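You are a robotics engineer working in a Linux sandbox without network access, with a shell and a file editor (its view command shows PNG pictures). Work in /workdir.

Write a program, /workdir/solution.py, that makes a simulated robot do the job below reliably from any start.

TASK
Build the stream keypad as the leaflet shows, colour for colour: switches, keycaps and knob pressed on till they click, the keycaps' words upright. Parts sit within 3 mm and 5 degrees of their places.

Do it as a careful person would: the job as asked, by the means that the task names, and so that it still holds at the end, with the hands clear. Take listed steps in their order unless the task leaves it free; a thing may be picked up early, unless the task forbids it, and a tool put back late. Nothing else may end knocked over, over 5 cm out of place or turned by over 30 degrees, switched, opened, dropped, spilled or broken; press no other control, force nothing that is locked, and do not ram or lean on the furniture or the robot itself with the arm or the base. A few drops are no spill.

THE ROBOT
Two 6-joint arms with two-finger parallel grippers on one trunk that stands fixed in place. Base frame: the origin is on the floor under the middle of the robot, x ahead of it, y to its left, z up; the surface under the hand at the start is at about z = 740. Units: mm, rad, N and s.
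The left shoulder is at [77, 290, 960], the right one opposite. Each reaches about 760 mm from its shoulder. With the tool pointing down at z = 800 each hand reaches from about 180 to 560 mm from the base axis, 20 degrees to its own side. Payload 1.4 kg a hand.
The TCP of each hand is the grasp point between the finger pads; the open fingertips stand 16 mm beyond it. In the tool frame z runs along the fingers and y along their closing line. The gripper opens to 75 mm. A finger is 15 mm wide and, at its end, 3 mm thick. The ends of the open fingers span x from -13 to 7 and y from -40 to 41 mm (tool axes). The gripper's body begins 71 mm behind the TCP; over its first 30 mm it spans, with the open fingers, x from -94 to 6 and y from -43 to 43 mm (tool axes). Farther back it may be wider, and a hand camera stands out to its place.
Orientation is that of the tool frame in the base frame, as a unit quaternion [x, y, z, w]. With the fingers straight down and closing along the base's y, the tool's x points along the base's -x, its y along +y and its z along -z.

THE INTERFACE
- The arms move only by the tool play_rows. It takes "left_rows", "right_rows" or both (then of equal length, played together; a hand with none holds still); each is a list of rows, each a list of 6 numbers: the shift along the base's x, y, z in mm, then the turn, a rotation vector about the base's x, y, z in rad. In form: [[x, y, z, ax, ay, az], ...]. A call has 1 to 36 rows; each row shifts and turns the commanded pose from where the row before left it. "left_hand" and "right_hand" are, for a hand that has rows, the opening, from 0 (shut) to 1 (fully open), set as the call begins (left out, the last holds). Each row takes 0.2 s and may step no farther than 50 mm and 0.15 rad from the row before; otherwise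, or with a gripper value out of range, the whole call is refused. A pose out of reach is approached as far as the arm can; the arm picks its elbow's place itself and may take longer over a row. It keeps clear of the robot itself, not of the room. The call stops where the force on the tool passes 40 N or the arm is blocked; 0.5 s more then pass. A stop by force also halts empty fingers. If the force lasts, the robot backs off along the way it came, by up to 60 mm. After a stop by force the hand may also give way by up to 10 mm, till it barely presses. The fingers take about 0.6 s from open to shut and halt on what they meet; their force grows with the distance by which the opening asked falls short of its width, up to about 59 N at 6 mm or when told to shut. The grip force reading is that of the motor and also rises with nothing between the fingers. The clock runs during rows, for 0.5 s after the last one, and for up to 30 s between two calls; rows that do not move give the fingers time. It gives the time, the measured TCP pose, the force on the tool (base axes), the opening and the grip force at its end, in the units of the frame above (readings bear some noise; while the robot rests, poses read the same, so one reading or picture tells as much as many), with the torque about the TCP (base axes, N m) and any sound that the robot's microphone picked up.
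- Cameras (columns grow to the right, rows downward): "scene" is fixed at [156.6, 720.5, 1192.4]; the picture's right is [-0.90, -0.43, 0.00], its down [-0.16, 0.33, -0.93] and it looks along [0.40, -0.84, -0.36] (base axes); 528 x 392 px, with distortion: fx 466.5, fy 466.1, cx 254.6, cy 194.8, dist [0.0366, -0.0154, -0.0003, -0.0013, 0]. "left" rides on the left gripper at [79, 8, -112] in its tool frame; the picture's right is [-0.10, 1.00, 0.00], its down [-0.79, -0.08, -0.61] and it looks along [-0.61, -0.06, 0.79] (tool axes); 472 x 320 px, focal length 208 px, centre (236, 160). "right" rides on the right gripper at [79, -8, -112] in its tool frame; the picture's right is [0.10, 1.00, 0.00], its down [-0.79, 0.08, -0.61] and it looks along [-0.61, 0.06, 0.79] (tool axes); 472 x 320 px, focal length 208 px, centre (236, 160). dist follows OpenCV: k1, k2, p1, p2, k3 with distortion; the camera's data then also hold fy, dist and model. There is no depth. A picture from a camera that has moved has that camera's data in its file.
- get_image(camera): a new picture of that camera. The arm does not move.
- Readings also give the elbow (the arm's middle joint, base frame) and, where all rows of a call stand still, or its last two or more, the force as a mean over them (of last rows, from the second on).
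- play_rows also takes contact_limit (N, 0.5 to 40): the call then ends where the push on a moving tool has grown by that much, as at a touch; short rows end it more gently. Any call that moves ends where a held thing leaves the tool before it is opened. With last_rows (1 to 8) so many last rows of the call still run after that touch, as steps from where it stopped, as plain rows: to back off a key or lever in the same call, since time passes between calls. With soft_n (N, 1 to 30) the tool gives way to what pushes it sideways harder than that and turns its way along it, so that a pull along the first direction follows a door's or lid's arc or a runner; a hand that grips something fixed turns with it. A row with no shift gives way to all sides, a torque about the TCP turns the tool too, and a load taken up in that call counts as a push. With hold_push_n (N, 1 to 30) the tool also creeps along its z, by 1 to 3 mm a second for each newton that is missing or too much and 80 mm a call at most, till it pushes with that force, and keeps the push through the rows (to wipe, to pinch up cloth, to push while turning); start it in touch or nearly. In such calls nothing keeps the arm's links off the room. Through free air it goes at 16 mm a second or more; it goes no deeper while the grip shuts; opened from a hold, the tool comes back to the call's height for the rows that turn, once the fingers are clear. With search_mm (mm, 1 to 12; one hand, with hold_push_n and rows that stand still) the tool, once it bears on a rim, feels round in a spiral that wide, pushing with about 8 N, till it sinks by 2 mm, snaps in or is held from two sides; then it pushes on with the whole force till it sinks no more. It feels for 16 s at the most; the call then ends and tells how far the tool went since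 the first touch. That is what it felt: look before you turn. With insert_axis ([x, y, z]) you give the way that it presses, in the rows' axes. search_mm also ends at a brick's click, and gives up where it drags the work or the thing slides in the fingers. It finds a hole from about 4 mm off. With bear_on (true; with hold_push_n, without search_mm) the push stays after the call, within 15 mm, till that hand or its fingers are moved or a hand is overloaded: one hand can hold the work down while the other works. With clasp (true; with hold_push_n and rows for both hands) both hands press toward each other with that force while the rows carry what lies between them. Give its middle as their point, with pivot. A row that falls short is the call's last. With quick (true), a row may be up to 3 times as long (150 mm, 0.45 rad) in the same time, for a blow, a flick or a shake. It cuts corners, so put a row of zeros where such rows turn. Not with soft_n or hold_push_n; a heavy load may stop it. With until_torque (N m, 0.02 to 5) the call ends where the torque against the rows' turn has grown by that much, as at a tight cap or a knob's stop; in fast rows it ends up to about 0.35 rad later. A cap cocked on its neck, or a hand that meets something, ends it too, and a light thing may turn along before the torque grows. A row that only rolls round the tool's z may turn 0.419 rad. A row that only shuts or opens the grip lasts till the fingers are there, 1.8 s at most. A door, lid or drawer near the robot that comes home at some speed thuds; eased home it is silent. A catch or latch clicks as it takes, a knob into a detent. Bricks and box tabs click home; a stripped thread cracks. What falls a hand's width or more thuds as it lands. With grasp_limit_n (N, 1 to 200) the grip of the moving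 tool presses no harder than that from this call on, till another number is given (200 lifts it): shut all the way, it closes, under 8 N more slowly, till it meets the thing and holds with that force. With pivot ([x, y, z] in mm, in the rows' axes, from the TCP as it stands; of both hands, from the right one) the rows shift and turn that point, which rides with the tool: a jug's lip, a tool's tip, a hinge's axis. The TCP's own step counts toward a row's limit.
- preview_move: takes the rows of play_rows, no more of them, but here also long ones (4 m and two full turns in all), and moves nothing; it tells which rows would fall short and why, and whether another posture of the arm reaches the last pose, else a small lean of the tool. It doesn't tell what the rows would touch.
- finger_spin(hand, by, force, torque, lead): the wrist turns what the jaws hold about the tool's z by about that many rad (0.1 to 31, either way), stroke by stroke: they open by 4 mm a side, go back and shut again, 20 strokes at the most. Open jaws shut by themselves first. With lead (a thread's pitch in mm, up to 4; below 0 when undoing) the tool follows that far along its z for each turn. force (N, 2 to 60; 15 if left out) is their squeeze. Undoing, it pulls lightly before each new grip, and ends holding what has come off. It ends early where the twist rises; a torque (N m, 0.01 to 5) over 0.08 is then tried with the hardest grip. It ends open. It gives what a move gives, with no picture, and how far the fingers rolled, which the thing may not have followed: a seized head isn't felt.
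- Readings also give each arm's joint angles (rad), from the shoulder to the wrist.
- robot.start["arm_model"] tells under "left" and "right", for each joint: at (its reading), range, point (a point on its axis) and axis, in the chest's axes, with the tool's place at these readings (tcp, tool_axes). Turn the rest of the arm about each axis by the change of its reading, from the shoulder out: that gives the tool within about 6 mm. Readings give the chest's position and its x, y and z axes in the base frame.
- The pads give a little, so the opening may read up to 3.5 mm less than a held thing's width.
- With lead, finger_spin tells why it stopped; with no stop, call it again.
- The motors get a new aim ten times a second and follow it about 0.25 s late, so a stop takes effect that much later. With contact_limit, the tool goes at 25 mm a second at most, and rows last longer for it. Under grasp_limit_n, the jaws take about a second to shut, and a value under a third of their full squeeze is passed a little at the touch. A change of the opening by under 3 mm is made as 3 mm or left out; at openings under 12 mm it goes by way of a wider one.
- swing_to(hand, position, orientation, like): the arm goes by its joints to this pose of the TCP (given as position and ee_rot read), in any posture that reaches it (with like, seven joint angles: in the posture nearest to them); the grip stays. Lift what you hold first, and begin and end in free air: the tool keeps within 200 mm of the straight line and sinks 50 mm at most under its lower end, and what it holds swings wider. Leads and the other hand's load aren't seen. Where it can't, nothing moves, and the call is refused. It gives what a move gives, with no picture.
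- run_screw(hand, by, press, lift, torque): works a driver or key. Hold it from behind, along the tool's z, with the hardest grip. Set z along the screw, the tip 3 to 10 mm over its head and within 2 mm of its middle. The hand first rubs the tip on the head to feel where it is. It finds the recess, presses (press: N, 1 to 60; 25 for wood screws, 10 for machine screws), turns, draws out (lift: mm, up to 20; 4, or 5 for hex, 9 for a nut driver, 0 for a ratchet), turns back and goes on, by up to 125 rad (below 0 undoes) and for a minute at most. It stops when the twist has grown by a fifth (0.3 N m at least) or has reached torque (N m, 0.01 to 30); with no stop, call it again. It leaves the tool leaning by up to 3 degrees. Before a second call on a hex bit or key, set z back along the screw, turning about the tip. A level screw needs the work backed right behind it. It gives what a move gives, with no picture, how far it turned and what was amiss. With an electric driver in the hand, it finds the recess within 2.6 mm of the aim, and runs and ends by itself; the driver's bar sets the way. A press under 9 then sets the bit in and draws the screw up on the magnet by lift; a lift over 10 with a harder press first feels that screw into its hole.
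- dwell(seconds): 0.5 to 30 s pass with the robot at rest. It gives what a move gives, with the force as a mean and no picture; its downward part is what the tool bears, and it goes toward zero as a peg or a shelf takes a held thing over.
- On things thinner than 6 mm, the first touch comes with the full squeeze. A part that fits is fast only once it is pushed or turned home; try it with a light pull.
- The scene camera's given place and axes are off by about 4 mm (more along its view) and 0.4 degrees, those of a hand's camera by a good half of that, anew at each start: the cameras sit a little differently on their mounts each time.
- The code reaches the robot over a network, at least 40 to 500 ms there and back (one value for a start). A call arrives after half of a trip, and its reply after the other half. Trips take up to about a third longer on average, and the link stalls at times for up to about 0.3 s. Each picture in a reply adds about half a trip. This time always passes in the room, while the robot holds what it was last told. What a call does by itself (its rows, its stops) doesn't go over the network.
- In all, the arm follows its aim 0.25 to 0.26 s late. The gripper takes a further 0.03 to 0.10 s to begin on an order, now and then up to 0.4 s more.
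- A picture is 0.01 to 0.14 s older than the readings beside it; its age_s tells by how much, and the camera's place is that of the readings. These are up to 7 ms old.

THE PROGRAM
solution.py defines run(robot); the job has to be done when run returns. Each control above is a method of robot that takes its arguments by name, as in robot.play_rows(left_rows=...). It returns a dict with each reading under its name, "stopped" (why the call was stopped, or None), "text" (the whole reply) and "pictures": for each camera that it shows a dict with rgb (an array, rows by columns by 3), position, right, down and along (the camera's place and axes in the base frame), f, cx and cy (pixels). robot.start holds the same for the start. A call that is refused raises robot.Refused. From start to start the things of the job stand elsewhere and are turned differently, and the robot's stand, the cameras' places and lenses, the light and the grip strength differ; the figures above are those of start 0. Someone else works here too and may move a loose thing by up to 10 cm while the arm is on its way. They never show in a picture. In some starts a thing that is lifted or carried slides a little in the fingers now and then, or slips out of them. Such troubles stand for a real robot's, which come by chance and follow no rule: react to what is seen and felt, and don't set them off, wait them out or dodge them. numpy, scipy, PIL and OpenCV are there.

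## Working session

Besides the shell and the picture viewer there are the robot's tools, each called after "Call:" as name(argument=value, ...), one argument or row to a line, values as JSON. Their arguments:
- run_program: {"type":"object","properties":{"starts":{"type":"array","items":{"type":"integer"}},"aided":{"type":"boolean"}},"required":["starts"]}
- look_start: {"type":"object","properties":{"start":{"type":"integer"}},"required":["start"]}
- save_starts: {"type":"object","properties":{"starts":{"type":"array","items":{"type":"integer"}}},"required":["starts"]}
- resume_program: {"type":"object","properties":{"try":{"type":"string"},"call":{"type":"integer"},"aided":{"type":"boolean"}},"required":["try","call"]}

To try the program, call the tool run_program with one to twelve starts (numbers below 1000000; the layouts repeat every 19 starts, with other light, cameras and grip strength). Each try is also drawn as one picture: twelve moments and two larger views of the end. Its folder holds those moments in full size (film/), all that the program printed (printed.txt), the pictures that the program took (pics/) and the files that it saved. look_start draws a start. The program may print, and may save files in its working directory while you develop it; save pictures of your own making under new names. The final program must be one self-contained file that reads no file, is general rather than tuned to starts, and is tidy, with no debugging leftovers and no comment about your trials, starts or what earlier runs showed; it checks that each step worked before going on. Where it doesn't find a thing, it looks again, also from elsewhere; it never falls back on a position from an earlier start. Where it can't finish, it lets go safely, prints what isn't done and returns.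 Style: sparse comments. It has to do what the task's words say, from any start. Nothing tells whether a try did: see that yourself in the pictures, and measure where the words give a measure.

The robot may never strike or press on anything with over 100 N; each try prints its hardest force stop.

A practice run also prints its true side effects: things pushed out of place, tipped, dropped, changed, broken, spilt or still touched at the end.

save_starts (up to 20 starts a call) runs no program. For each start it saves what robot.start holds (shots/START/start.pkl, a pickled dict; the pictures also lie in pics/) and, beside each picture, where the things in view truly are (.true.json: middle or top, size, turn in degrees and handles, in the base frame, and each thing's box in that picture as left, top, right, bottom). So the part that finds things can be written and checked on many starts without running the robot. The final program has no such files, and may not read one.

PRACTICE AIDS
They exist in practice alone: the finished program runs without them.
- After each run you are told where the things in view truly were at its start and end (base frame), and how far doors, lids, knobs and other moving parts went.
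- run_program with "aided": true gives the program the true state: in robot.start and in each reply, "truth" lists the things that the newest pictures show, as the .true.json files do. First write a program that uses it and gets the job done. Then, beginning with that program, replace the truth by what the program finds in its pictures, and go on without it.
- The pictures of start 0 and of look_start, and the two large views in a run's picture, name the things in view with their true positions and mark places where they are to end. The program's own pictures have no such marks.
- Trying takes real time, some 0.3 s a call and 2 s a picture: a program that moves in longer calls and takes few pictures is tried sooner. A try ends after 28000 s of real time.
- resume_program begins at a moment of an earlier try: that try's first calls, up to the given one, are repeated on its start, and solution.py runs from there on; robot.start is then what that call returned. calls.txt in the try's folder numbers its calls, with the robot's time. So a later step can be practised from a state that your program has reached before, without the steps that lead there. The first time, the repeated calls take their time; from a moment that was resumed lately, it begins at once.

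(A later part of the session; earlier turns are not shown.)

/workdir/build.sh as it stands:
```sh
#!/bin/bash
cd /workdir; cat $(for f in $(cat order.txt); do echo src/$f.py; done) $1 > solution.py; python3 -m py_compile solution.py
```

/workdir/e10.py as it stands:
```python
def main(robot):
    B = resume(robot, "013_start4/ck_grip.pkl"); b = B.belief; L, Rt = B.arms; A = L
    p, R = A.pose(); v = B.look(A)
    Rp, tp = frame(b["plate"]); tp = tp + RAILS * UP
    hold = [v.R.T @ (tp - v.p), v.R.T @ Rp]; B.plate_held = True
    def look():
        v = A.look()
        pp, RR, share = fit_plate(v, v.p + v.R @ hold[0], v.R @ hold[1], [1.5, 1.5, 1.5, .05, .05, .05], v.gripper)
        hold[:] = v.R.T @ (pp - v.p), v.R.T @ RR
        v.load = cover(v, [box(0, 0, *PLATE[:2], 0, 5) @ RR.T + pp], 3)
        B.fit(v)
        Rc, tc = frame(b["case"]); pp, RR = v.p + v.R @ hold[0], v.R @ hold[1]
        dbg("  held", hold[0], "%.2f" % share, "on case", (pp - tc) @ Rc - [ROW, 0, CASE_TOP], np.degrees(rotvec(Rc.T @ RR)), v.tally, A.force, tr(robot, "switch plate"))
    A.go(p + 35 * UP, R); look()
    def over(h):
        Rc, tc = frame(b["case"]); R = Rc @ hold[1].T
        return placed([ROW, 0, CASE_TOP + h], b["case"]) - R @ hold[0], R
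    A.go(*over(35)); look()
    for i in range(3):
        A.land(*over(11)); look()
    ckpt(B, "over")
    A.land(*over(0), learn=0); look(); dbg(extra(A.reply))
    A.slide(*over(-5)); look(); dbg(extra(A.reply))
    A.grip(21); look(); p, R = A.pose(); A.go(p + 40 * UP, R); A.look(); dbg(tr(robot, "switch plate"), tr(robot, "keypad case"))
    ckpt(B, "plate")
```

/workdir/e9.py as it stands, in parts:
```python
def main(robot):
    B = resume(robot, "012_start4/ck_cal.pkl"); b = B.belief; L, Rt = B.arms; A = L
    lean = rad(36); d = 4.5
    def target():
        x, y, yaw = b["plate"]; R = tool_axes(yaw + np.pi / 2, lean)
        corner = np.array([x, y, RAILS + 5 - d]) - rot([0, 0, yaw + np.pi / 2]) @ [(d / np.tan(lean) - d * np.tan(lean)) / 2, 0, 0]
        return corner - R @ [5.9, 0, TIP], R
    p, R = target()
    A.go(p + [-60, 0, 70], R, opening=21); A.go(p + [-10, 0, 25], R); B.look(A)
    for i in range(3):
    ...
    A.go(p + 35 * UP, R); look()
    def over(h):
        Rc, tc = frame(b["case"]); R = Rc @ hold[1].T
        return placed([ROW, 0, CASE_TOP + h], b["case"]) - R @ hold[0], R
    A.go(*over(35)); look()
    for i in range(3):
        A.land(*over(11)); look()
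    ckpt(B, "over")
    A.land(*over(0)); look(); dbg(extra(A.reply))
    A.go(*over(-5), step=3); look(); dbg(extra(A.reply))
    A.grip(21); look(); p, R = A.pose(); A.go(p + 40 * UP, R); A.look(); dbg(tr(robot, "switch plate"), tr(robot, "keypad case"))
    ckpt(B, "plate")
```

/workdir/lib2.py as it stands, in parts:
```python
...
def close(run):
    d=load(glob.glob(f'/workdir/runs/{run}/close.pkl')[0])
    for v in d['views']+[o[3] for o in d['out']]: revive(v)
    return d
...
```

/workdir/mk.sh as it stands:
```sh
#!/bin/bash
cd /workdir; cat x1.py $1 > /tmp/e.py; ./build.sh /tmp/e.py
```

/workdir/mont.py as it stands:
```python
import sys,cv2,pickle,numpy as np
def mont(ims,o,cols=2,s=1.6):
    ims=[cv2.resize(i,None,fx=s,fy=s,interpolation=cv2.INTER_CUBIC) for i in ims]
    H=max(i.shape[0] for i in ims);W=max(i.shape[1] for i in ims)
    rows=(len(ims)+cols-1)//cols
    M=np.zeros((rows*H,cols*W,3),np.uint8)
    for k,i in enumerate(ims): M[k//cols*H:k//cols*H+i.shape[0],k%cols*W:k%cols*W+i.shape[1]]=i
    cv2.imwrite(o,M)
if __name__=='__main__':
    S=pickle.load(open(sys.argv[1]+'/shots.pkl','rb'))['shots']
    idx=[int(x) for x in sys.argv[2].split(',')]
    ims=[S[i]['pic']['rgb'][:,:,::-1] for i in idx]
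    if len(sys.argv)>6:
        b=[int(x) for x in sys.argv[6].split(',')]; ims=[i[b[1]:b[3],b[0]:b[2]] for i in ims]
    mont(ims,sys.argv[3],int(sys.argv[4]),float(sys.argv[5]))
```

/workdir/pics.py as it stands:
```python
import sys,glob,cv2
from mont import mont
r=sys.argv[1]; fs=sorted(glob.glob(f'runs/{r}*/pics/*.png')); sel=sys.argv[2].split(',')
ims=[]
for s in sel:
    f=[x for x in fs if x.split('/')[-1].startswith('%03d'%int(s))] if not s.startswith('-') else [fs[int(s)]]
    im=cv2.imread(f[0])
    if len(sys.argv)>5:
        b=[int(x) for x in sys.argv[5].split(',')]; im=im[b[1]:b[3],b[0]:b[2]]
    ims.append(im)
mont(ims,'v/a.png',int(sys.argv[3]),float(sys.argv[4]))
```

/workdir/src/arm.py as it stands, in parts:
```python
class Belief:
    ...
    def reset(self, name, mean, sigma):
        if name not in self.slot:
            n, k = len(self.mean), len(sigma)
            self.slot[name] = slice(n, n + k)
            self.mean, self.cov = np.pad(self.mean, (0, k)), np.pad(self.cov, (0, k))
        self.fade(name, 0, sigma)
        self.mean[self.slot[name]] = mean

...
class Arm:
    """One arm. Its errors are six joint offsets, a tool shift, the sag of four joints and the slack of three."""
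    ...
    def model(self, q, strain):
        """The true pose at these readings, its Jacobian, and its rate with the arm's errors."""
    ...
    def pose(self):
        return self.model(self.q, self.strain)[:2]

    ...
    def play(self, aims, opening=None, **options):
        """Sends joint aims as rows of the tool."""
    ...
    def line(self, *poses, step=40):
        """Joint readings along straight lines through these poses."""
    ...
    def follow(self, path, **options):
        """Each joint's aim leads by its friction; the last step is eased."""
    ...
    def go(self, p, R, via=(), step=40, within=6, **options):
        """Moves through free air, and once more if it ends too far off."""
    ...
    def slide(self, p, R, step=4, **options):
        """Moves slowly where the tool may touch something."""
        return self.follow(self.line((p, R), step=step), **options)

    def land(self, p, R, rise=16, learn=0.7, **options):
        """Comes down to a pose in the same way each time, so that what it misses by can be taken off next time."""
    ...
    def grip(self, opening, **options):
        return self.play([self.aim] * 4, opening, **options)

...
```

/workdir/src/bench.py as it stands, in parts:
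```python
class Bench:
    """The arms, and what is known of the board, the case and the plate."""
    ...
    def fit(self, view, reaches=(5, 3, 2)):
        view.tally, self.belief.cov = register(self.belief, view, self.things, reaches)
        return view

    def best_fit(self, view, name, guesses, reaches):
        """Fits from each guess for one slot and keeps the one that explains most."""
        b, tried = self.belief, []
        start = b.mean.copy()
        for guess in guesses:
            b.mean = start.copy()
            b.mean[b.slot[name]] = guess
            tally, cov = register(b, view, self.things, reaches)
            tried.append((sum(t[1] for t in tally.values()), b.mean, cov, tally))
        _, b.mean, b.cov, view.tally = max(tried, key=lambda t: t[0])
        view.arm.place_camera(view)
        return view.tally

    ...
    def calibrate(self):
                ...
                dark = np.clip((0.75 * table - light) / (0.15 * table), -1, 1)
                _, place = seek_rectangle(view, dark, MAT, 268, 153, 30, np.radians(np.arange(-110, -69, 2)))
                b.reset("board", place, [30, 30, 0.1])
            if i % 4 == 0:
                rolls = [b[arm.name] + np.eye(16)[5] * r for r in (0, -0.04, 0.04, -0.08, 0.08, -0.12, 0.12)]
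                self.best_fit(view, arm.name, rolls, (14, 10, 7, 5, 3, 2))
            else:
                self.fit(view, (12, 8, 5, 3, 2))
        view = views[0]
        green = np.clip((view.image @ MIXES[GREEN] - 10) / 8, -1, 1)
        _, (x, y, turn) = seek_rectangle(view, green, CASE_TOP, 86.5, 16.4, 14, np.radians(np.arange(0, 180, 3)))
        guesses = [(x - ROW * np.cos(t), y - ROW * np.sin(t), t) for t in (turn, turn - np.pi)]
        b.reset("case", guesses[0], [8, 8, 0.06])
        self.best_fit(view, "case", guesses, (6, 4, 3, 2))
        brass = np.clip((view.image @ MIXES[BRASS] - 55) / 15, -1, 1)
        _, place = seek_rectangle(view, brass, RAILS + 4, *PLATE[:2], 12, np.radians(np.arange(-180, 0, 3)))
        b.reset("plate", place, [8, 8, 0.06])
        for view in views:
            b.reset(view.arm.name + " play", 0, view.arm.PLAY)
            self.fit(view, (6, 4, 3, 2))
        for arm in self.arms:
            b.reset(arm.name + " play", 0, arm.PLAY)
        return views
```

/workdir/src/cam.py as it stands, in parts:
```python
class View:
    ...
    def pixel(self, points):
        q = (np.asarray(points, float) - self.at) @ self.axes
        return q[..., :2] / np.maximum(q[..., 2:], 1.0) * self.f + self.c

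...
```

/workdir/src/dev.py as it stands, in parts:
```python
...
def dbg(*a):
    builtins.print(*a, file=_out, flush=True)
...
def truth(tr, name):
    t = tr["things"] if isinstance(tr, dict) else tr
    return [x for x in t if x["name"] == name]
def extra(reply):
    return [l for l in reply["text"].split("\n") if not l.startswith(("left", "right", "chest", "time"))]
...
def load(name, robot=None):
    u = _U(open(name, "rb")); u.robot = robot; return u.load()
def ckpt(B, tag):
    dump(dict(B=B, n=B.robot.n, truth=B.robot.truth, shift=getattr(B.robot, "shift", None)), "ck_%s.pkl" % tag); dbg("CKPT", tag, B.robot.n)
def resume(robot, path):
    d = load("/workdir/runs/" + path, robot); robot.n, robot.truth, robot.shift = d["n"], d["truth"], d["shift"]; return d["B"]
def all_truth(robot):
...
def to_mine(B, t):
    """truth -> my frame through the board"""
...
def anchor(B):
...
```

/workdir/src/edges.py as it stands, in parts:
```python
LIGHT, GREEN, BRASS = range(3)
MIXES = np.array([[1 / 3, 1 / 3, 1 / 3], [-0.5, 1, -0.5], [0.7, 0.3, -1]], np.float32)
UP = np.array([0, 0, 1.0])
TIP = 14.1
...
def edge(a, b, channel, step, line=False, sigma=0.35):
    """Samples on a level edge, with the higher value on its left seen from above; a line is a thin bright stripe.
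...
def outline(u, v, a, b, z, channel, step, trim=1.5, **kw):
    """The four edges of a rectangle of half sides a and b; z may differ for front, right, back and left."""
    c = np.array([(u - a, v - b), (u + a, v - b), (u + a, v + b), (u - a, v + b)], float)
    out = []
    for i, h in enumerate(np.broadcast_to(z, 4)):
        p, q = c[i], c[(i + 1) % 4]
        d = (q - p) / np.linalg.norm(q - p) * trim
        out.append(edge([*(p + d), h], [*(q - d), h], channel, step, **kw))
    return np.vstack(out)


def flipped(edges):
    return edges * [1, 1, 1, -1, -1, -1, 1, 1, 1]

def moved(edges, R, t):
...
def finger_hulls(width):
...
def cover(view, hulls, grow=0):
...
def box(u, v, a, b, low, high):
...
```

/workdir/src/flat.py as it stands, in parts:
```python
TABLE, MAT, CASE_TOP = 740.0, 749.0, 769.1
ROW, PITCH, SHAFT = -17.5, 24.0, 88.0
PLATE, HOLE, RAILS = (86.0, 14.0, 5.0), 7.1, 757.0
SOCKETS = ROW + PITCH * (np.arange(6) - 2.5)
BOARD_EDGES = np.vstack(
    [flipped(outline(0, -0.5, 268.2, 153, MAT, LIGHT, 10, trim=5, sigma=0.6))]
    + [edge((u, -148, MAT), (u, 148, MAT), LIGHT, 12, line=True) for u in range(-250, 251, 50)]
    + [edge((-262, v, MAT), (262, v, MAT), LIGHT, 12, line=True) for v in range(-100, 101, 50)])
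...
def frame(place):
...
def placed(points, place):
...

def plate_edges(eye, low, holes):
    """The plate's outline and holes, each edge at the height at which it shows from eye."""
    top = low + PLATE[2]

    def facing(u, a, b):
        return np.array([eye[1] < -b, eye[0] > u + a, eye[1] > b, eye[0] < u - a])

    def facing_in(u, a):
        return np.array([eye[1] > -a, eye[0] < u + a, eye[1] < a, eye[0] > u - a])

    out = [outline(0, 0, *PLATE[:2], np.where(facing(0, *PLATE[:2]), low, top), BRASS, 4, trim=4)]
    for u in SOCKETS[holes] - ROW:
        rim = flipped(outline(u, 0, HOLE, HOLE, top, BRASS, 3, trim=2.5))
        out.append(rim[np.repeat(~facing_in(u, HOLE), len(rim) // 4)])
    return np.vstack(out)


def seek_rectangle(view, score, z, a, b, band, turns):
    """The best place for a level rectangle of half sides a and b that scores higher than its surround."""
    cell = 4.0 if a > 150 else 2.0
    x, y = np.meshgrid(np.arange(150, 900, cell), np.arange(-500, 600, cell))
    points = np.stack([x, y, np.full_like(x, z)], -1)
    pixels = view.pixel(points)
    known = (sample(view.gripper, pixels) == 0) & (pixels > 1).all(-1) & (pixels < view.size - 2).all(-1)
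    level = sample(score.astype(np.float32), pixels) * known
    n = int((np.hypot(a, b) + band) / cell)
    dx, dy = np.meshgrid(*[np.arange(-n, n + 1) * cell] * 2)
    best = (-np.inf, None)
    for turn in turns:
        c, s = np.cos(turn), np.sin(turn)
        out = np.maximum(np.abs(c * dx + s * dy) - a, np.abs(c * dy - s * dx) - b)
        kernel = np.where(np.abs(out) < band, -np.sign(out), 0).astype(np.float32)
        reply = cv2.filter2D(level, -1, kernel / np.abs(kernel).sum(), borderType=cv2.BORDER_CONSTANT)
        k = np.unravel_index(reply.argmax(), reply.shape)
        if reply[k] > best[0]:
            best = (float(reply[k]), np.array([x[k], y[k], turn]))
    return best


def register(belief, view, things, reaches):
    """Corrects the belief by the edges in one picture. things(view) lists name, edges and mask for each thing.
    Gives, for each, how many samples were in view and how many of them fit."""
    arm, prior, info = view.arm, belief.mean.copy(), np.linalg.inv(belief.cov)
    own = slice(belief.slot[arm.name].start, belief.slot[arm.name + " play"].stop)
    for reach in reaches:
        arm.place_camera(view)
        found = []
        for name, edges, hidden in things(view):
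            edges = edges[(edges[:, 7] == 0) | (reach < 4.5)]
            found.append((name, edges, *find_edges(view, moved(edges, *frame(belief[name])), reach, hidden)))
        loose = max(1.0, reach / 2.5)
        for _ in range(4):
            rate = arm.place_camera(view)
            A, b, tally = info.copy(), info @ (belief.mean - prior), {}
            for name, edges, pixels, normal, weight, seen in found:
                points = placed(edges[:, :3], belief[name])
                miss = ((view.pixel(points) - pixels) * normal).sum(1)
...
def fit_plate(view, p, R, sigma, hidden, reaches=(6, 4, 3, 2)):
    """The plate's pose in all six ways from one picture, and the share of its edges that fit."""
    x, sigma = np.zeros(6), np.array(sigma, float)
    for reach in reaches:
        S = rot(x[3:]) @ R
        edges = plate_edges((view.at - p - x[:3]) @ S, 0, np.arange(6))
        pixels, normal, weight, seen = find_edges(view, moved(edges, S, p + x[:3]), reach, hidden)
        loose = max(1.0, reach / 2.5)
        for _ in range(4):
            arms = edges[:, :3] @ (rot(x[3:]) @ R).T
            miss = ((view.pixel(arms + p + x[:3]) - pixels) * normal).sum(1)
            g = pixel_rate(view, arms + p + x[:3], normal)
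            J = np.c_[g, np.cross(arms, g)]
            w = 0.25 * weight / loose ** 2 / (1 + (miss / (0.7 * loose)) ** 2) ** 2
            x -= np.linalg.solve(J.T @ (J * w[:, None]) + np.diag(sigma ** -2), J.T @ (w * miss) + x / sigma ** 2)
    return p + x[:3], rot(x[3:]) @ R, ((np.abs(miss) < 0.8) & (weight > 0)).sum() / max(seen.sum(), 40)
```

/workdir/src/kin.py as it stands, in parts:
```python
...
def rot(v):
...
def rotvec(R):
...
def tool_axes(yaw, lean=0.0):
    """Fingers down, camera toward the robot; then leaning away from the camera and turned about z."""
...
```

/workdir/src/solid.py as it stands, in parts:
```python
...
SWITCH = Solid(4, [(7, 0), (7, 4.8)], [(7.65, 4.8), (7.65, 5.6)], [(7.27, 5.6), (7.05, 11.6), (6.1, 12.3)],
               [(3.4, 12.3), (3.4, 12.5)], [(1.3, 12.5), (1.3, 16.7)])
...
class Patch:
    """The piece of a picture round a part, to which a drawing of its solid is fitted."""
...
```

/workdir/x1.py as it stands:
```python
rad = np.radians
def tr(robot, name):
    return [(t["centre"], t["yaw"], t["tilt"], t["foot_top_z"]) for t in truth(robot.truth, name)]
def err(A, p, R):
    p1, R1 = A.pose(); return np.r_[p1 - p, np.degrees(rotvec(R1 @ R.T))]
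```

```bash
cd /workdir; cat runs/014_start4/out.txt | cut -c1-260; python3 pics.py 014 -6,-5,-4,-3,-2,-1 3 1.1 0,0,472,230
```

```text
  held [ 4.19 -0.12 16.09] 0.90 on case [29.81 90.92 23.15] [-2.75  0.15  0.14] {'board': (130, 118), 'case': (55, 33)} [ 3.3 -0.5 -2.5] [([616.0, 29.0, 795.0], -90.0, 0, [792.0, 798.0])]
  held [ 4.39 -0.11 15.84] 1.00 on case [-1.21 -1.93 33.27] [ 0.71  0.29 -0.66] {'board': (135, 129), 'case': (236, 138)} [ 4.8 -1.4 -2.7] [([524.0, 60.0, 805.0], -91.0, 2, [802.0, 808.0])]
  held [ 4.15 -0.14 15.85] 0.89 on case [ 0.39  1.1  15.16] [ 0.06 -0.04  0.03] {'board': (137, 95), 'case': (154, 83)} [ 0.1 -0.8  0.6] [([527.0, 57.0, 787.0], -90.0, 2, [784.0, 790.0])]
  held [ 4.34 -0.05 15.77] 0.95 on case [ 0.93 -0.56 11.65] [ 1.17 -0.07 -0.64] {'board': (140, 115), 'case': (126, 50)} [ 0.  -0.2  0.1] [([525.0, 58.0, 783.0], -90.0, 2, [780.0, 786.0])]
  held [ 4.29 -0.05 15.83] 0.94 on case [-1.04  0.36 11.03] [0.11 0.04 0.17] {'board': (170, 146), 'case': (124, 57)} [-0.8 -0.7  0.5] [([526.0, 60.0, 783.0], -90.0, 1, [780.0, 786.0])]
CKPT over 48
  held [ 4.47  0.04 15.65] 1.00 on case [1.75 1.54 6.38] [1.08 1.21 0.21] {'board': (162, 141), 'case': (98, 50)} [-1.3 -1.   3.5] [([528.0, 57.0, 778.0], -90.0, 2, [774.0, 783.0])]
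[]
  held [ 4.46  0.05 15.53] 0.99 on case [2.07 3.66 5.43] [1.43 2.06 0.46] {'board': (152, 126), 'case': (103, 54)} [-2.8 -0.5  3.6] [([530.0, 56.0, 777.0], -90.0, 2, [771.0, 783.0])]
[]
  held [ 4.87  1.39 15.17] 0.98 on case [1.92 6.41 4.39] [-5.93  2.4  -0.19] {'board': (149, 120), 'case': (117, 57)} [-0.99 -0.35  2.75] [([532.0, 56.0, 776.0], -91.0, 7, [769.0, 784.0])]
[([532.0, 56.0, 776.0], -91.0, 3, [769.0, 783.0])] [([527.0, 30.0, 766.0], -90.0, 0, [749.0, 783.0])]
CKPT plate 57
```

View /workdir/v/a.png

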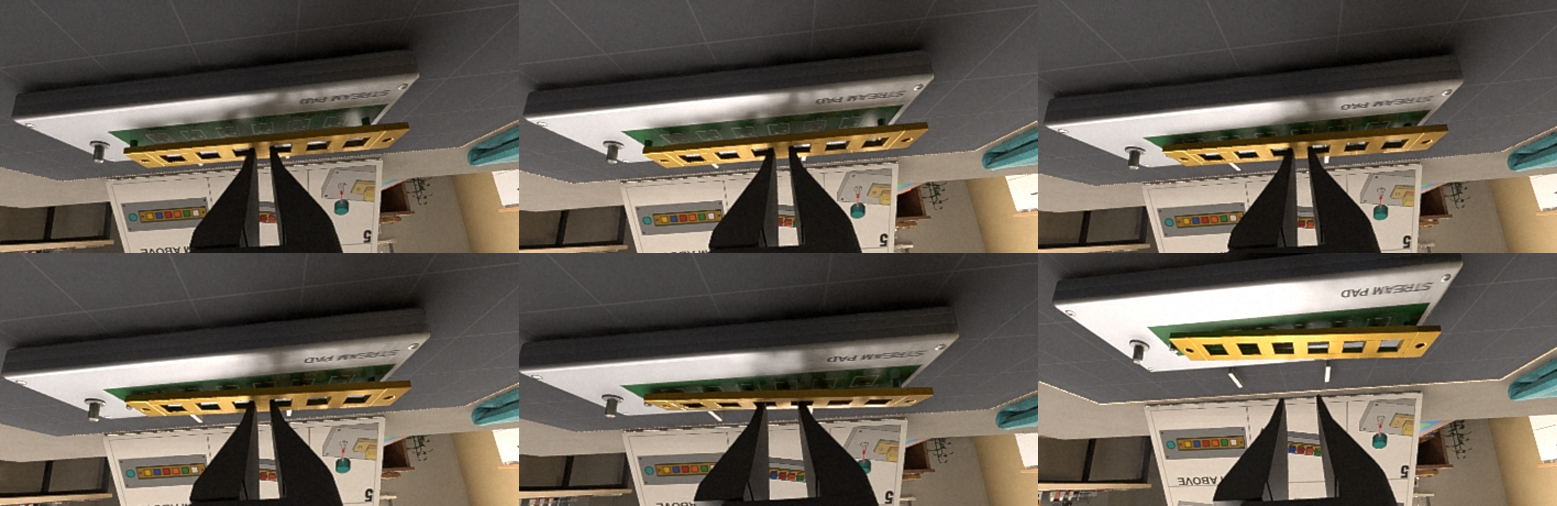

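```bash
cd /workdir; for s in 4 7 10; do head -9 runs/012_start$s/out.txt | tail -8 | tr '\n' ' ' | sed 's/[{} ]//g'; echo; done; cat >> lib2.py <<'E'
def overlay(B,v,s=2,rows=230):
    im=cv2.resize(v.rgb[:rows,:,::-1],None,fx=s,fy=s,interpolation=cv2.INTER_CUBIC)
    for name,edges,pixels,normal,weight,seen in v.found:
        px=v.pixel(placed(edges[:,:3],B.belief[name])); miss=np.abs(((px-pixels)*normal).sum(1))
        for p,m,w,sn in zip(px,miss,weight,seen):
            if sn: cv2.circle(im,tuple(int(x) for x in np.round(((p+.5)*s-.5)*8)),9,(0,255,0) if m<.8 and w>0 else (0,0,255),-1,cv2.LINE_AA,3)
    return im
E
python3 - <<'E'
exec(open('lib2.py').read())
ims=[]
for r in ('012_start0','012_start4','012_start7','012_start10'):
    d=close(r); B=d['B']; b=B.belief; print(r,b['board'],b['case']-b['board'],b['plate']-b['board'])
    if r=='012_start4':
        for i in (0,4): v=d['views'][i]; b.reset(v.arm.name+' play',0,v.arm.PLAY); B.fit(v); ims.append(overlay(B,v)[60:400,100:860])
mont(ims,'v/a.png',2,1)
E
```

```text
'board':(369,359),'case':(236,181),'plate':(108,103)'board':(224,220),'case':(22,8),'plate':(0,0)'board':(320,310),'case':(191,134),'plate':(72,72)'board':(353,326),'case':(79,54),'plate':(113,113)'board':(357,340),'case':(236,161),'plate':(92,87)'board':(174,164),'case':(103,54),'plate':(0,0)'board':(302,295),'case':(136,108),'plate':(88,85)'board':(369,348),'case':(36,25),'plate':(52,47)
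'board':(400,373),'case':(210,126),'plate':(128,126)'board':(91,89),'case':(0,0),'plate':(0,0)'board':(245,227),'case':(89,20),'plate':(0,0)'board':(222,211),'case':(210,134),'plate':(119,118)'board':(413,393),'case':(132,66),'plate':(66,54)'board':(55,51),'case':(0,0),'plate':(0,0)'board':(171,160),'case':(48,40),'plate':(0,0)'board':(148,129),'case':(46,31),'plate':(28,15)
'board':(365,351),'case':(236,228),'plate':(118,116)'board':(213,201),'case':(51,51),'plate':(0,0)'board':(268,264),'case':(178,165),'plate':(45,28)'board':(324,304),'case':(183,170),'plate':(106,94)'board':(322,305),'case':(236,221),'plate':(126,118)'board':(104,101),'case':(104,82),'plate':(0,0)'board':(315,304),'case':(58,56),'plate':(67,58)'board':(355,324),'case':(35,27),'plate':(0,0)
012_start0 [616.36 -28.51  -1.58] [ 5.23 -0.39 -0.  ] [96.55 -1.4  -0.  ]
012_start4 [524.96  23.86  -1.59] [ 5.49 11.08 -0.  ] [96.88 -2.49 -0.  ]
012_start7 [633.5   32.13  -1.58] [ 5.75 34.62 -0.  ] [96.56 -1.   -0.  ]
012_start10 [524.74 138.01  -1.55] [ 5.15 -0.26 -0.  ] [96.35  1.57  0.  ]
```

View /workdir/v/a.png

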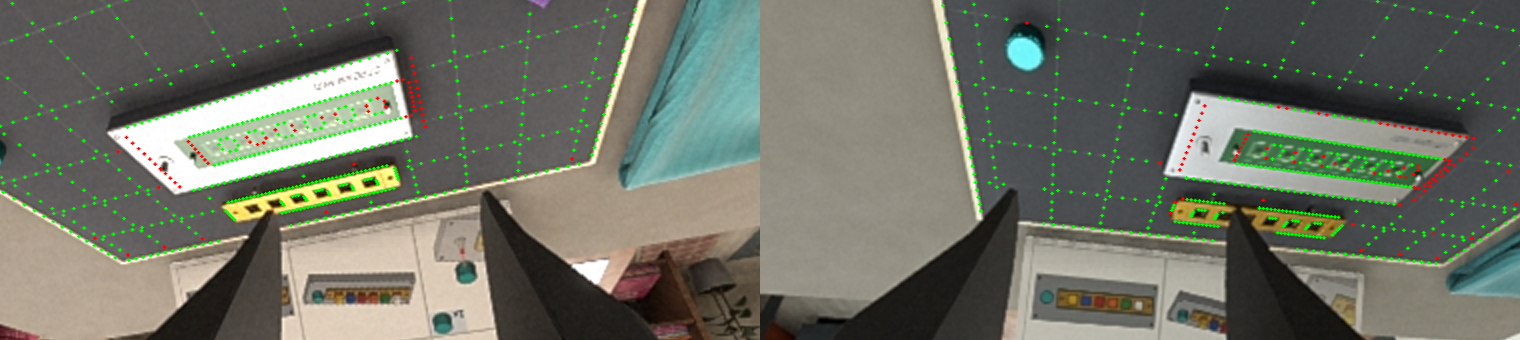

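```bash
cd /workdir; python3 - <<'E'
s=open('src/flat.py').read()
a=s.index('def plate_edges'); b=s.index('def seek_rectangle')
s=s[:a]+'''def plate_edges(eye, low, holes):
    """The edges of the plate's top; of each hole, those that hide its wall from eye."""
    top = low + PLATE[2]
    out = [outline(0, 0, *PLATE[:2], top, BRASS, 4, trim=4)]
    for u in SOCKETS[holes] - ROW:
        rim = flipped(outline(u, 0, HOLE, HOLE, top, BRASS, 3, trim=2.5))
        near = [eye[1] < -HOLE, eye[0] > u + HOLE, eye[1] > HOLE, eye[0] < u - HOLE]
        out.append(rim[np.repeat(near, len(rim) // 4)])
    return np.vstack(out)


'''+s[b:]
s=s.replace('''    """The four edges of a rectangle''','''    """The four edges of a rectangle''')
open('src/flat.py','w').write(s)
s=open('src/bench.py').read()
a=s.index('        view = views[0]\n'); b=s.index('        for view in views:\n            b.reset(view.arm.name')
s=s[:a]+'''        self.find_case(views[0 if b["board"][1] > 0 else 4])
        self.find_plate(views[0 if b["board"][1] > 0 else 4])
'''+s[b:]
s+='''
    def on_board(self, view):
        return cover(view, [placed(box(0, 0, 262, 150, MAT, CASE_TOP), self.belief["board"])]) > 0

    def find_case(self, view):
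        self.fit(view)
        inside, light = self.on_board(view), view.image.mean(2)
        mat = np.median(light[inside & (view.gripper == 0)])
        pale = np.clip((view.image[..., 1] - 1.3 * mat) / (0.2 * mat), -1, 1) * inside
        _, (x, y, turn) = seek_rectangle(view, pale, CASE_TOP, 109, 39, 10, np.radians(np.arange(0, 180, 2)))
        guesses = [(x + u * np.cos(t), y + u * np.sin(t), t) for t in (turn, turn - np.pi) for u in (-7, 0, 7)]
        self.belief.reset("case", guesses[0], [8, 8, 0.06])
        self.best_fit(view, "case", guesses, (6, 4, 3, 2))

    def find_plate(self, view):
        brass = np.clip((view.image @ MIXES[BRASS] - 45) / 15, -1, 1) * self.on_board(view)
        _, (x, y, turn) = seek_rectangle(view, brass, self.plate_low + 4, *PLATE[:2], 12, np.radians(np.arange(-180, 0, 3)))
        guesses = [(x + u * np.cos(turn), y + u * np.sin(turn), turn) for u in (-7, 0, 7)]
        self.belief.reset("plate", guesses[0], [8, 8, 0.06])
        self.best_fit(view, "plate", guesses, (6, 4, 3, 2))
'''
open('src/bench.py','w').write(s)
E
cat > t_cal.py <<'E'
exec(open('lib2.py').read())
class Replay:
    def __init__(s,run):
        d=pickle.load(open(f'runs/{run}/log.pkl','rb')); s.start,s.log,s.i=d['start'],d['log'],0
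    def play_rows(s,**kw): s.i+=1; assert s.log[s.i-1][0]=='play_rows'; return s.log[s.i-1][2]
    def get_image(s,**kw): s.i+=1; assert s.log[s.i-1][0]=='get_image'; return s.log[s.i-1][2]
if __name__=='__main__':
  Arm.go=lambda self,p,R,**k: self.follow(self.line((p,R)))
  for r in sys.argv[1:]:
    B=Bench(Replay(r)); b=B.belief; t0=time.time(); views=B.calibrate()
    print(r,b['case']-b['board'],b['plate']-b['board'],[ '%d/%d'%tuple(sum(np.array(v.tally[k]) for v in views)[::-1]) for k in ('board','case','plate')],'%.1fs'%(time.time()-t0))
E
python3 t_cal.py 012_start0 012_start4 012_start7 012_start10 010_start4
```

```text
012_start0 [ 5.16 -0.29  0.  ] [ 94.69 -25.37  -0.01] ['1691/1779', '725/760', '229/319'] 3.2s
012_start4 [ 5.16 -0.32 -0.  ] [95.36 -2.65 -0.03] ['2370/2473', '924/1011', '360/522'] 3.6s
012_start7 [ 5.44 -0.42 -0.  ] [96.31 -0.7  -0.  ] ['1643/1734', '674/801', '245/338'] 3.3s
012_start10 [ 5.12 -0.34 -0.  ] [95.84  1.32  0.  ] ['2156/2264', '999/1081', '307/463'] 4.0s
010_start4 [ 5.16 -0.32  0.  ] [95.5  -2.67 -0.03] ['2369/2490', '926/986', '321/490'] 3.9s
```

```bash
cd /workdir; cat > t_cal2.py <<'E'
exec(open('t_cal.py').read().split("if __name__")[0])
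Arm.go=lambda self,p,R,**k: self.follow(self.line((p,R)))
ims=[]
for r in sys.argv[1:]:
    B=Bench(Replay(r)); b=B.belief; views=B.calibrate()
    for i in (0,4):
        v=views[i]; b.reset(v.arm.name+' play',0,v.arm.PLAY); B.fit(v); c=v.pixel(np.r_[b['plate'][:2],760]).astype(int)*4
        ims.append(overlay(B,v,4)[c[1]-90:c[1]+90,max(0,c[0]-380):c[0]+380])
mont(ims,'v/a.png',2,1)
E
python3 t_cal2.py 012_start0 012_start4
```

```text
(no output)
```

View /workdir/v/a.png

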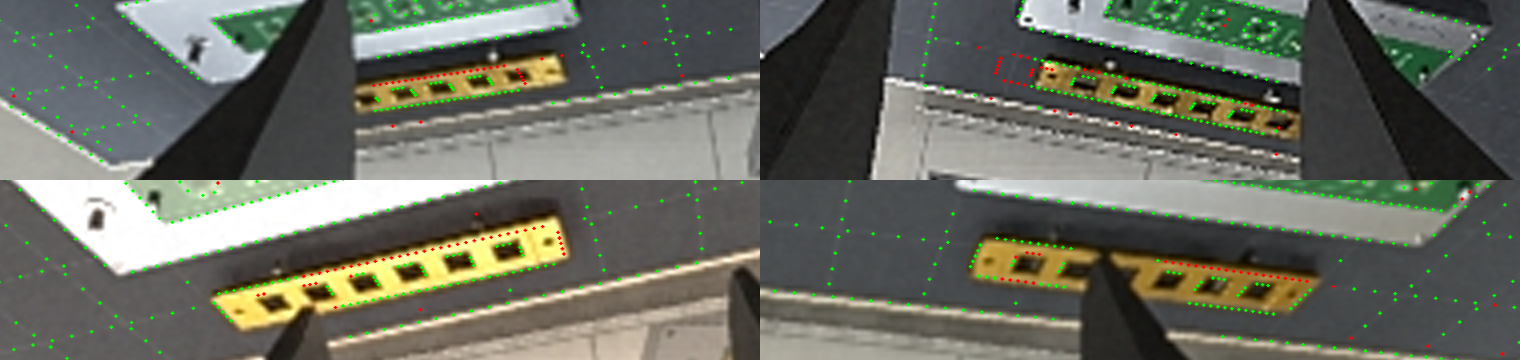

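```bash
cd /workdir; python3 - <<'E'
s=open('src/flat.py').read()
a=s.index('def plate_edges'); b=s.index('def seek_rectangle')
s=s[:a]+'''def plate_edges(eye, low, holes):
    """The plate's outline, which is vague where a side shows, and the rims that hide a hole's wall from eye."""
    (a, b, thick), out = PLATE, []
    corners = [(-a, -b), (a, -b), (a, b), (-a, b)]
    for i, near in enumerate((eye[1] < -b, eye[0] > a, eye[1] > b, eye[0] < -a)):
        z = low + thick * (0.5 if near else 1)
        out.append(edge((*corners[i], z), (*corners[i - 3], z), BRASS, 4, sigma=1.5 if near else 0.35)[1:-1])
    for u in SOCKETS[holes] - ROW:
        rim = flipped(outline(u, 0, HOLE, HOLE, low + thick, BRASS, 3, trim=2.5))
        near = [eye[1] < -HOLE, eye[0] > u + HOLE, eye[1] > HOLE, eye[0] < u - HOLE]
        out.append(rim[np.repeat(near, len(rim) // 4)])
    return np.vstack(out)


def usable(edges, reach):
    """Thin lines are sought only from close by, vague edges only from afar."""
    return edges[((edges[:, 7] == 0) | (reach < 4.5)) & ((edges[:, 8] < 1.2) | (reach > 2.5))]


'''+s[b:]
s=s.replace("edges = edges[(edges[:, 7] == 0) | (reach < 4.5)]","edges = usable(edges, reach)")
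s=s.replace("edges = plate_edges((view.at - p - x[:3]) @ S, 0, np.arange(6))","edges = usable(plate_edges((view.at - p - x[:3]) @ S, 0, np.arange(6)), reach)")
open('src/flat.py','w').write(s)
s=open('src/bench.py').read()
s=s.replace("sum(t[1] for t in tally.values())","sum(2 * good - seen for seen, good in tally.values())")
s=s.replace('''        _, (x, y, turn) = seek_rectangle(view, brass,''','''        brass = cv2.morphologyEx(brass.astype(np.float32), cv2.MORPH_CLOSE, np.ones((9, 9)))
        _, (x, y, turn) = seek_rectangle(view, brass,''')
s=s.replace("y + u * np.sin(turn), turn) for u in (-7, 0, 7)]","y + u * np.sin(turn), turn) for u in range(-32, 33, 8)]")
open('src/bench.py','w').write(s)
E
python3 t_cal.py 012_start0 012_start4 012_start7 012_start10 010_start4
python3 - <<'E'
s=open('/workdir/e9.py').read()
s=s.replace('B = resume(robot, "012_start4/ck_cal.pkl");','B = Bench(robot); B.calibrate(); anchor(B); ckpt(B, "cal");')
s=s.replace("A.go(*over(-5), step=3)","A.slide(*over(-5))").replace("A.land(*over(0))","A.land(*over(0), learn=0)")
open('/workdir/e10.py','w').write(s)
E
./mk.sh e10.py
```

```text
012_start0 [ 5.18 -0.29  0.  ] [96.04 -1.35 -0.  ] ['1691/1770', '726/760', '204/205'] 4.0s
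012_start4 [ 5.17 -0.3   0.  ] [96.63 -2.58 -0.01] ['2375/2475', '931/1012', '320/321'] 3.8s
012_start7 [ 5.47 -0.43 -0.  ] [96.82 -0.82 -0.  ] ['1642/1734', '671/800', '205/211'] 4.1s
012_start10 [ 5.12 -0.34 -0.  ] [96.13  1.36  0.  ] ['2155/2264', '999/1081', '293/296'] 4.4s
010_start4 [ 5.16 -0.31  0.  ] [96.8  -2.61 -0.  ] ['2368/2486', '932/986', '292/303'] 8.7s
```

Call:
run_program(
  starts=[4],
  aided=true,
)

```text
start 4: the program ran to its end; ended at 71 s after 53 calls; force stops 0; side effects: none; picture: runs/015_start4/film.png
truly, at the start (base frame, mm): keypad case middle [527.0, 30.0, 766.0], turned -90.0 degrees; switch plate middle [617.0, 30.0, 759.0], turned -90.0 degrees; keypad switch middle [439.0, -204.0, 757.0], turned -138.0 degrees; stream keycap middle [267.0, 13.0, 745.0], turned -77.0 degrees; keypad switch middle [349.0, 193.0, 748.0], turned 176.0 degrees; stream keycap middle [367.0, -178.0, 754.0], turned -142.0 degrees; keypad switch middle [292.0, 58.0, 748.0], turned 21.0 degrees; stream keycap middle [383.0, 257.0, 754.0], turned 34.0 degrees; keypad switch middle [271.0, -122.0, 748.0], turned -12.0 degrees; stream keycap middle [377.0, -222.0, 754.0], turned -45.0 degrees; keypad switch middle [484.0, 234.0, 757.0], turned -130.0 degrees; stream keycap middle [306.0, 131.0, 745.0], turned 69.0 degrees; keypad switch middle [309.0, -56.0, 748.0], turned -164.0 degrees; stream keycap middle [262.0, 151.0, 745.0], turned 0.0 degrees; volume knob middle [482.0, -189.0, 757.0], turned -52.0 degrees; keypad work board middle [522.0, 30.0, 748.0], turned -90.0 degrees
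truly, at the end (base frame, mm): keypad case middle [527.0, 30.0, 766.0], turned -90.0 degrees; switch plate middle [527.0, 47.0, 771.0], turned -90.0 degrees; stream keycap middle [267.0, 13.0, 745.0], turned -77.0 degrees; keypad switch middle [349.0, 193.0, 748.0], turned 176.0 degrees; stream keycap middle [367.0, -178.0, 754.0], turned -142.0 degrees; keypad switch middle [292.0, 58.0, 748.0], turned 21.0 degrees; stream keycap middle [383.0, 257.0, 754.0], turned 34.0 degrees; keypad switch middle [271.0, -122.0, 748.0], turned -12.0 degrees; stream keycap middle [377.0, -222.0, 754.0], turned -45.0 degrees; keypad switch middle [484.0, 234.0, 757.0], turned -130.0 degrees; stream keycap middle [306.0, 131.0, 745.0], turned 69.0 degrees; keypad switch middle [309.0, -56.0, 748.0], turned -164.0 degrees; stream keycap middle [262.0, 151.0, 745.0], turned 0.0 degrees; volume knob middle [482.0, -189.0, 757.0], turned -52.0 degrees; keypad work board middle [522.0, 30.0, 748.0], turned -90.0 degrees; keypad leaflet middle [808.0, 10.0, 873.0], turned -92.0 degrees
```

```bash
cd /workdir; cat runs/015_start4/out.txt | cut -c1-260; python3 pics.py 015 -5,-4,-1 3 1.1 0,0,472,230
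```

```text
CKPT cal 20
hover [-1.41  0.67 -2.82  0.14  0.22 -0.2 ] {'board': (58, 35), 'case': (109, 48), 'plate': (69, 69)} [  0.15   2.27 -11.72   6.67   1.72   2.29]
hover [-0.39  0.26 -2.28 -0.04  0.15  0.09] {'board': (59, 38), 'case': (106, 49), 'plate': (69, 69)} [  0.31   0.19 -13.16   8.62   1.77   1.7 ]
hover [-0.14 -0.33 -0.72 -0.1   0.15 -0.02] {'board': (72, 49), 'case': (103, 49), 'plate': (76, 76)} [ 0.57 -2.69 -8.77  5.87  3.88  0.44]
in [ 0.39 -0.02  1.32  0.05 -0.31 -0.09] {'board': (55, 33), 'case': (109, 52), 'plate': (69, 69)} [-0.6  0.   1.5]
gripped [ 0.23  0.17  0.78  0.1  -0.25 -0.11] 8.5 {'board': (54, 32), 'case': (109, 51), 'plate': (69, 66)} [-3.41  0.79  3.17] [([617.0, 30.0, 759.0], -90.0, 0, [757.0, 762.0])]
CKPT grip 33
  held [ 5.05 -0.02 17.18] 1.00 on case [15.43 89.08 14.07] [-2.22  0.44 -0.2 ] {'board': (97, 39), 'case': (77, 37)} [ 5.3 -2.5 -2.8] [([613.0, 31.0, 786.0], -90.0, 1, [782.0, 789.0])]
  held [ 4.93 -0.08 17.11] 1.00 on case [ 0.38 -1.39 33.99] [ 0.67 -0.75  0.53] {'board': (139, 131), 'case': (229, 214)} [ 5.1 -2.9 -2.2] [([525.0, 47.0, 806.0], -89.0, 1, [802.0, 809.0])]
  held [ 5.29 -0.   17.48] 0.91 on case [ 1.11 -1.01 10.77] [-1.69  1.32 -0.41] {'board': (176, 158), 'case': (120, 85)} [0.5 0.4 0.8] [([526.0, 46.0, 783.0], -90.0, 3, [777.0, 788.0])]
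  held [ 5.31  0.02 17.34] 1.00 on case [-0.38 -0.39 10.62] [-0.49 -0.42 -0.06] {'board': (171, 155), 'case': (122, 89)} [-0.5 -0.2  1. ] [([526.0, 47.0, 782.0], -90.0, 2, [779.0, 786.0])]
  held [ 5.28  0.01 17.33] 1.00 on case [-0.69 -0.83 10.78] [ 0.13 -0.02 -0.18] {'board': (171, 161), 'case': (122, 85)} [-0.4 -0.7  0.2] [([526.0, 48.0, 782.0], -90.0, 1, [780.0, 785.0])]
CKPT over 44
  held [ 5.19  0.01 17.41] 0.99 on case [0.39 0.69 6.88] [ 0.22  0.05 -0.11] {'board': (168, 151), 'case': (96, 59)} [-2.1  0.   4.9] [([527.0, 47.0, 779.0], -90.0, 1, [776.0, 781.0])]
[]
  held [ 5.22  0.02 17.43] 1.00 on case [0.33 0.72 6.83] [-0.04  0.02 -0.13] {'board': (168, 147), 'case': (96, 58)} [-2.2  0.   8.3] [([527.0, 47.0, 778.0], -90.0, 1, [776.0, 781.0])]
[]
  held [ 7.78  2.89 15.33] 0.99 on case [ 0.08  0.87 -0.35] [-0.41  0.19  0.56] {'board': (160, 132), 'case': (52, 21)} [-0.54  0.12  2.94] [([527.0, 47.0, 771.0], -90.0, 0, [769.0, 774.0])]
[([527.0, 47.0, 771.0], -90.0, 0, [769.0, 774.0])] [([527.0, 30.0, 766.0], -90.0, 0, [749.0, 783.0])]
CKPT plate 53
```

View /workdir/v/a.png

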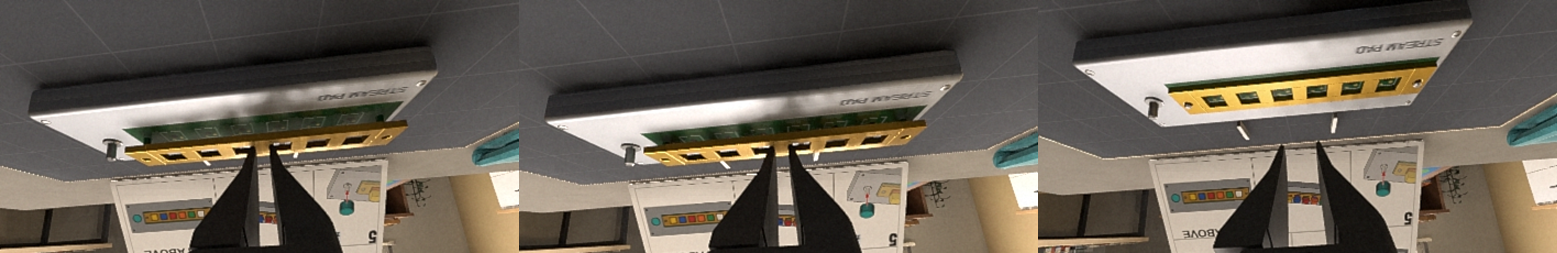

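```bash
cd /workdir; cat >> x1.py <<'E'
PCB_EDGES = np.vstack([outline(0, 0, 108.9, 38.9, CASE_TOP, LIGHT, 6, trim=5, sigma=0.8), edge((ROW - 84, -16.4, CASE_TOP), (ROW + 84, -16.4, CASE_TOP), GREEN, 4)])
def things(self, view):
    b = self.belief; hull = placed(box(0, 0, 110, 40, MAT, CASE_TOP), b["case"]); hid = view.gripper | getattr(view, "load", 0)
    R, t = frame(b["case"]); eye = (view.at - t) @ R - [ROW, 0, 0]
    pe = moved(plate_edges(eye, CASE_TOP, np.arange(6)), np.eye(3), [ROW, 0, 0])
    parts = cover(view, [placed(box(SOCKETS[k], 0, 9, 9, CASE_TOP + 5, CASE_TOP + 24), b["case"]) for k in getattr(self, "filled", [])], 1)
    return [("board", BOARD_EDGES, hid | cover(view, [hull], 2)), ("case", np.vstack([PCB_EDGES, pe]), hid | parts)]
def fingers(v, grow=1):
    m = cover(v, [h @ v.R.T + v.p for h in finger_hulls(v.width)], grow); m[218:] = 255; return m
def near_truth(robot, name, c):
    T = truth(robot.truth, name)
    if T:
        t = min(T, key=lambda t: np.linalg.norm(np.array(t["centre"][:2]) - c[:2])); return (t["centre"], t["yaw"], t["tilt"], t["foot_top_z"])
class Hand:
    def __init__(s, B, A, solid, name): s.B, s.A, s.solid, s.name = B, A, solid, name
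    def pick(s, t, lean, low, opening=30, turn=None):
        B, A, S = s.B, s.A, s.solid
        c, yaw = to_mine(B, t); p = np.r_[c[:2], t["foot_top_z"][0]]; Rp = rot([0, 0, yaw])
        az = np.arctan2(c[1] - A.side * 290, c[0] - 77)
        k = np.round((az - yaw) / (np.pi / 2)) * np.pi / 2 if turn is None else turn
        Rp = rot([0, 0, yaw + k])
        def target():
            R = Rp @ tool_axes(0, lean); return p + UP * (low + 5.9 * np.sin(lean)) - R[:, 2] * TIP, R
        q, R = target(); here = A.pose()
        A.go(q + 50 * UP, R, via=[(here[0] + 30 * UP, here[1])], opening=opening)
        for i in range(2):
            A.land(q + 18 * UP, R); v = B.look(A)
            P = Patch(v, S, p, Rp, fingers(v)).fit(p, Rp, np.diag([3, 3, .2, 0, 0, .1])[[0, 1, 2, 5]], 8); p, Rp = P.p, P.R; q, R = target()
        A.land(q, R); dbg("at part", err(A, q, R)); A.grip(0); v = B.look(A)
        P = Patch(v, S, p, Rp, fingers(v)).fit(p, Rp, np.diag([2, 2, .2, 0, 0, .05])[[0, 1, 2, 5]], 8)
        s.hold = [v.R.T @ (P.p - v.p), v.R.T @ P.R]; dbg("gripped", A.width, s.hold[0], np.degrees(rotvec(s.hold[1] @ tool_axes(0, lean))), A.force)
        A.go(q + 50 * UP, R)
    def look(s, u, tag="", held=True):
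        B, A, S = s.B, s.A, s.solid; v = A.look(); p, R = v.p + v.R @ s.hold[0], v.R @ s.hold[1]
        v.load = cover(v, [S.points @ R.T + p], 3) if held else 0
        B.fit(v); Rc, tc = frame(B.belief["case"])
        if held:
            p, R = v.p + v.R @ s.hold[0], v.R @ s.hold[1]; o = np.zeros(3)
            ways = [np.r_[1.5 * R[:, 0], o], np.r_[.3 * R[:, 1], o], np.r_[.4 * R[:, 2], o], np.r_[o, .03 * R[:, 1]], np.r_[o, .01 * R[:, 2]]]
        else:
            p, R = s.world; ways = np.diag([1, 1, 1, .03, .03, .03])
        P = Patch(v, S, p, R, fingers(v)).fit(p, R, ways, 6); s.world = P.p, P.R
        if held: s.hold = [v.R.T @ (P.p - v.p), v.R.T @ P.R]
        dbg("%-8s" % tag, "hold", s.hold[0].round(1), "off", (P.p - tc) @ Rc - [u, 0, CASE_TOP], np.degrees(rotvec(Rc.T @ P.R @ rot([0, 0, -np.pi / 2]))).round(1), v.tally["case"], "F", A.force.round(1), "w", A.width, near_truth(B.robot, s.name, P.p), extra(A.reply), A.reply["stopped"] or "")
    def over(s, u, v, h):
        b = s.B.belief; Rc, tc = frame(b["case"]); R = Rc @ rot([0, 0, np.pi / 2]) @ s.hold[1].T
        return placed([u, v, CASE_TOP + h], b["case"]) - R @ s.hold[0], R
KP = np.array([80, 80, 80, 10, 10, 10.])
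def push(A, F, base, n=4):
    J = A.model(A.q, A.strain)[2][:3] * 1e-3
    d = J.T @ (-UP * F) / KP
    a0 = A.aim.copy(); return A.play([a0 + (base + d - a0) * (k + 1) / n for k in range(n)] + [base + d] * 2)
E
cat > e11.py <<'E'
def main(robot):
    Bench.things = things
    B = resume(robot, "015_start4/ck_plate.pkl"); b = B.belief; L, Rt = B.arms; A = L; B.plate_held = False; B.filled = []
    T = all_truth(robot); dbg(B.look(A).tally)
    H = Hand(B, A, SWITCH, "keypad switch"); u = SOCKETS[0]
    H.pick(dict(centre=[484, 234, 757], yaw=-130, foot_top_z=[749]), rad(18), 6.2)
    A.go(*H.over(u, 0, 30)); H.look(u, "above")
    for i in range(3): A.land(*H.over(u, 0, 8)); H.look(u, "hover")
    B.H = H; ckpt(B, "sw")
    A.land(*H.over(u, 0, 1), learn=0); H.look(u, "down"); base = A.aim.copy()
    for F in (3, 6, 10, 15, 20, 25):
        push(A, F, base); H.look(u, "F%d" % F)
    push(A, 0, base); A.grip(24); H.look(u, "open", False)
    p, R = A.pose(); A.go(p + 25 * UP, R); H.look(u, "up", False); ckpt(B, "sw1")
E
./mk.sh e11.py
```

```text
(no output)
```

Call:
resume_program(
  try="015_start4",
  call=53,
  aided=true,
)

```text
start 4: the program ran to its end; ended at 116 s after 37 calls; force stops 0; side effects: none; picture: runs/016_start4/film.png
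truly, at the start (base frame, mm): keypad case middle [527.0, 30.0, 766.0], turned -90.0 degrees; switch plate middle [617.0, 30.0, 759.0], turned -90.0 degrees; keypad switch middle [439.0, -204.0, 757.0], turned -138.0 degrees; stream keycap middle [267.0, 13.0, 745.0], turned -77.0 degrees; keypad switch middle [349.0, 193.0, 748.0], turned 176.0 degrees; stream keycap middle [367.0, -178.0, 754.0], turned -142.0 degrees; keypad switch middle [292.0, 58.0, 748.0], turned 21.0 degrees; stream keycap middle [383.0, 257.0, 754.0], turned 34.0 degrees; keypad switch middle [271.0, -122.0, 748.0], turned -12.0 degrees; stream keycap middle [377.0, -222.0, 754.0], turned -45.0 degrees; keypad switch middle [484.0, 234.0, 757.0], turned -130.0 degrees; stream keycap middle [306.0, 131.0, 745.0], turned 69.0 degrees; keypad switch middle [309.0, -56.0, 748.0], turned -164.0 degrees; stream keycap middle [262.0, 151.0, 745.0], turned 0.0 degrees; volume knob middle [482.0, -189.0, 757.0], turned -52.0 degrees; keypad work board middle [522.0, 30.0, 748.0], turned -90.0 degrees
truly, at the end (base frame, mm): keypad case middle [527.0, 30.0, 766.0], turned -90.0 degrees; switch plate middle [527.0, 47.0, 771.0], turned -90.0 degrees; keypad switch middle [439.0, -204.0, 757.0], turned -139.0 degrees; stream keycap middle [267.0, 13.0, 745.0], turned -77.0 degrees; keypad switch middle [349.0, 193.0, 748.0], turned 176.0 degrees; stream keycap middle [367.0, -178.0, 754.0], turned -142.0 degrees; keypad switch middle [292.0, 58.0, 748.0], turned 21.0 degrees; stream keycap middle [383.0, 257.0, 754.0], turned 34.0 degrees; keypad switch middle [271.0, -122.0, 748.0], turned -12.0 degrees; stream keycap middle [377.0, -222.0, 754.0], turned -45.0 degrees; keypad switch middle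 [528.0, 107.0, 780.0], turned -89.0 degrees; stream keycap middle [306.0, 131.0, 745.0], turned 69.0 degrees; keypad switch middle [309.0, -56.0, 748.0], turned -164.0 degrees; stream keycap middle [262.0, 151.0, 745.0], turned 0.0 degrees; volume knob middle [482.0, -189.0, 757.0], turned -52.0 degrees; keypad work board middle [522.0, 30.0, 748.0], turned -90.0 degrees
```

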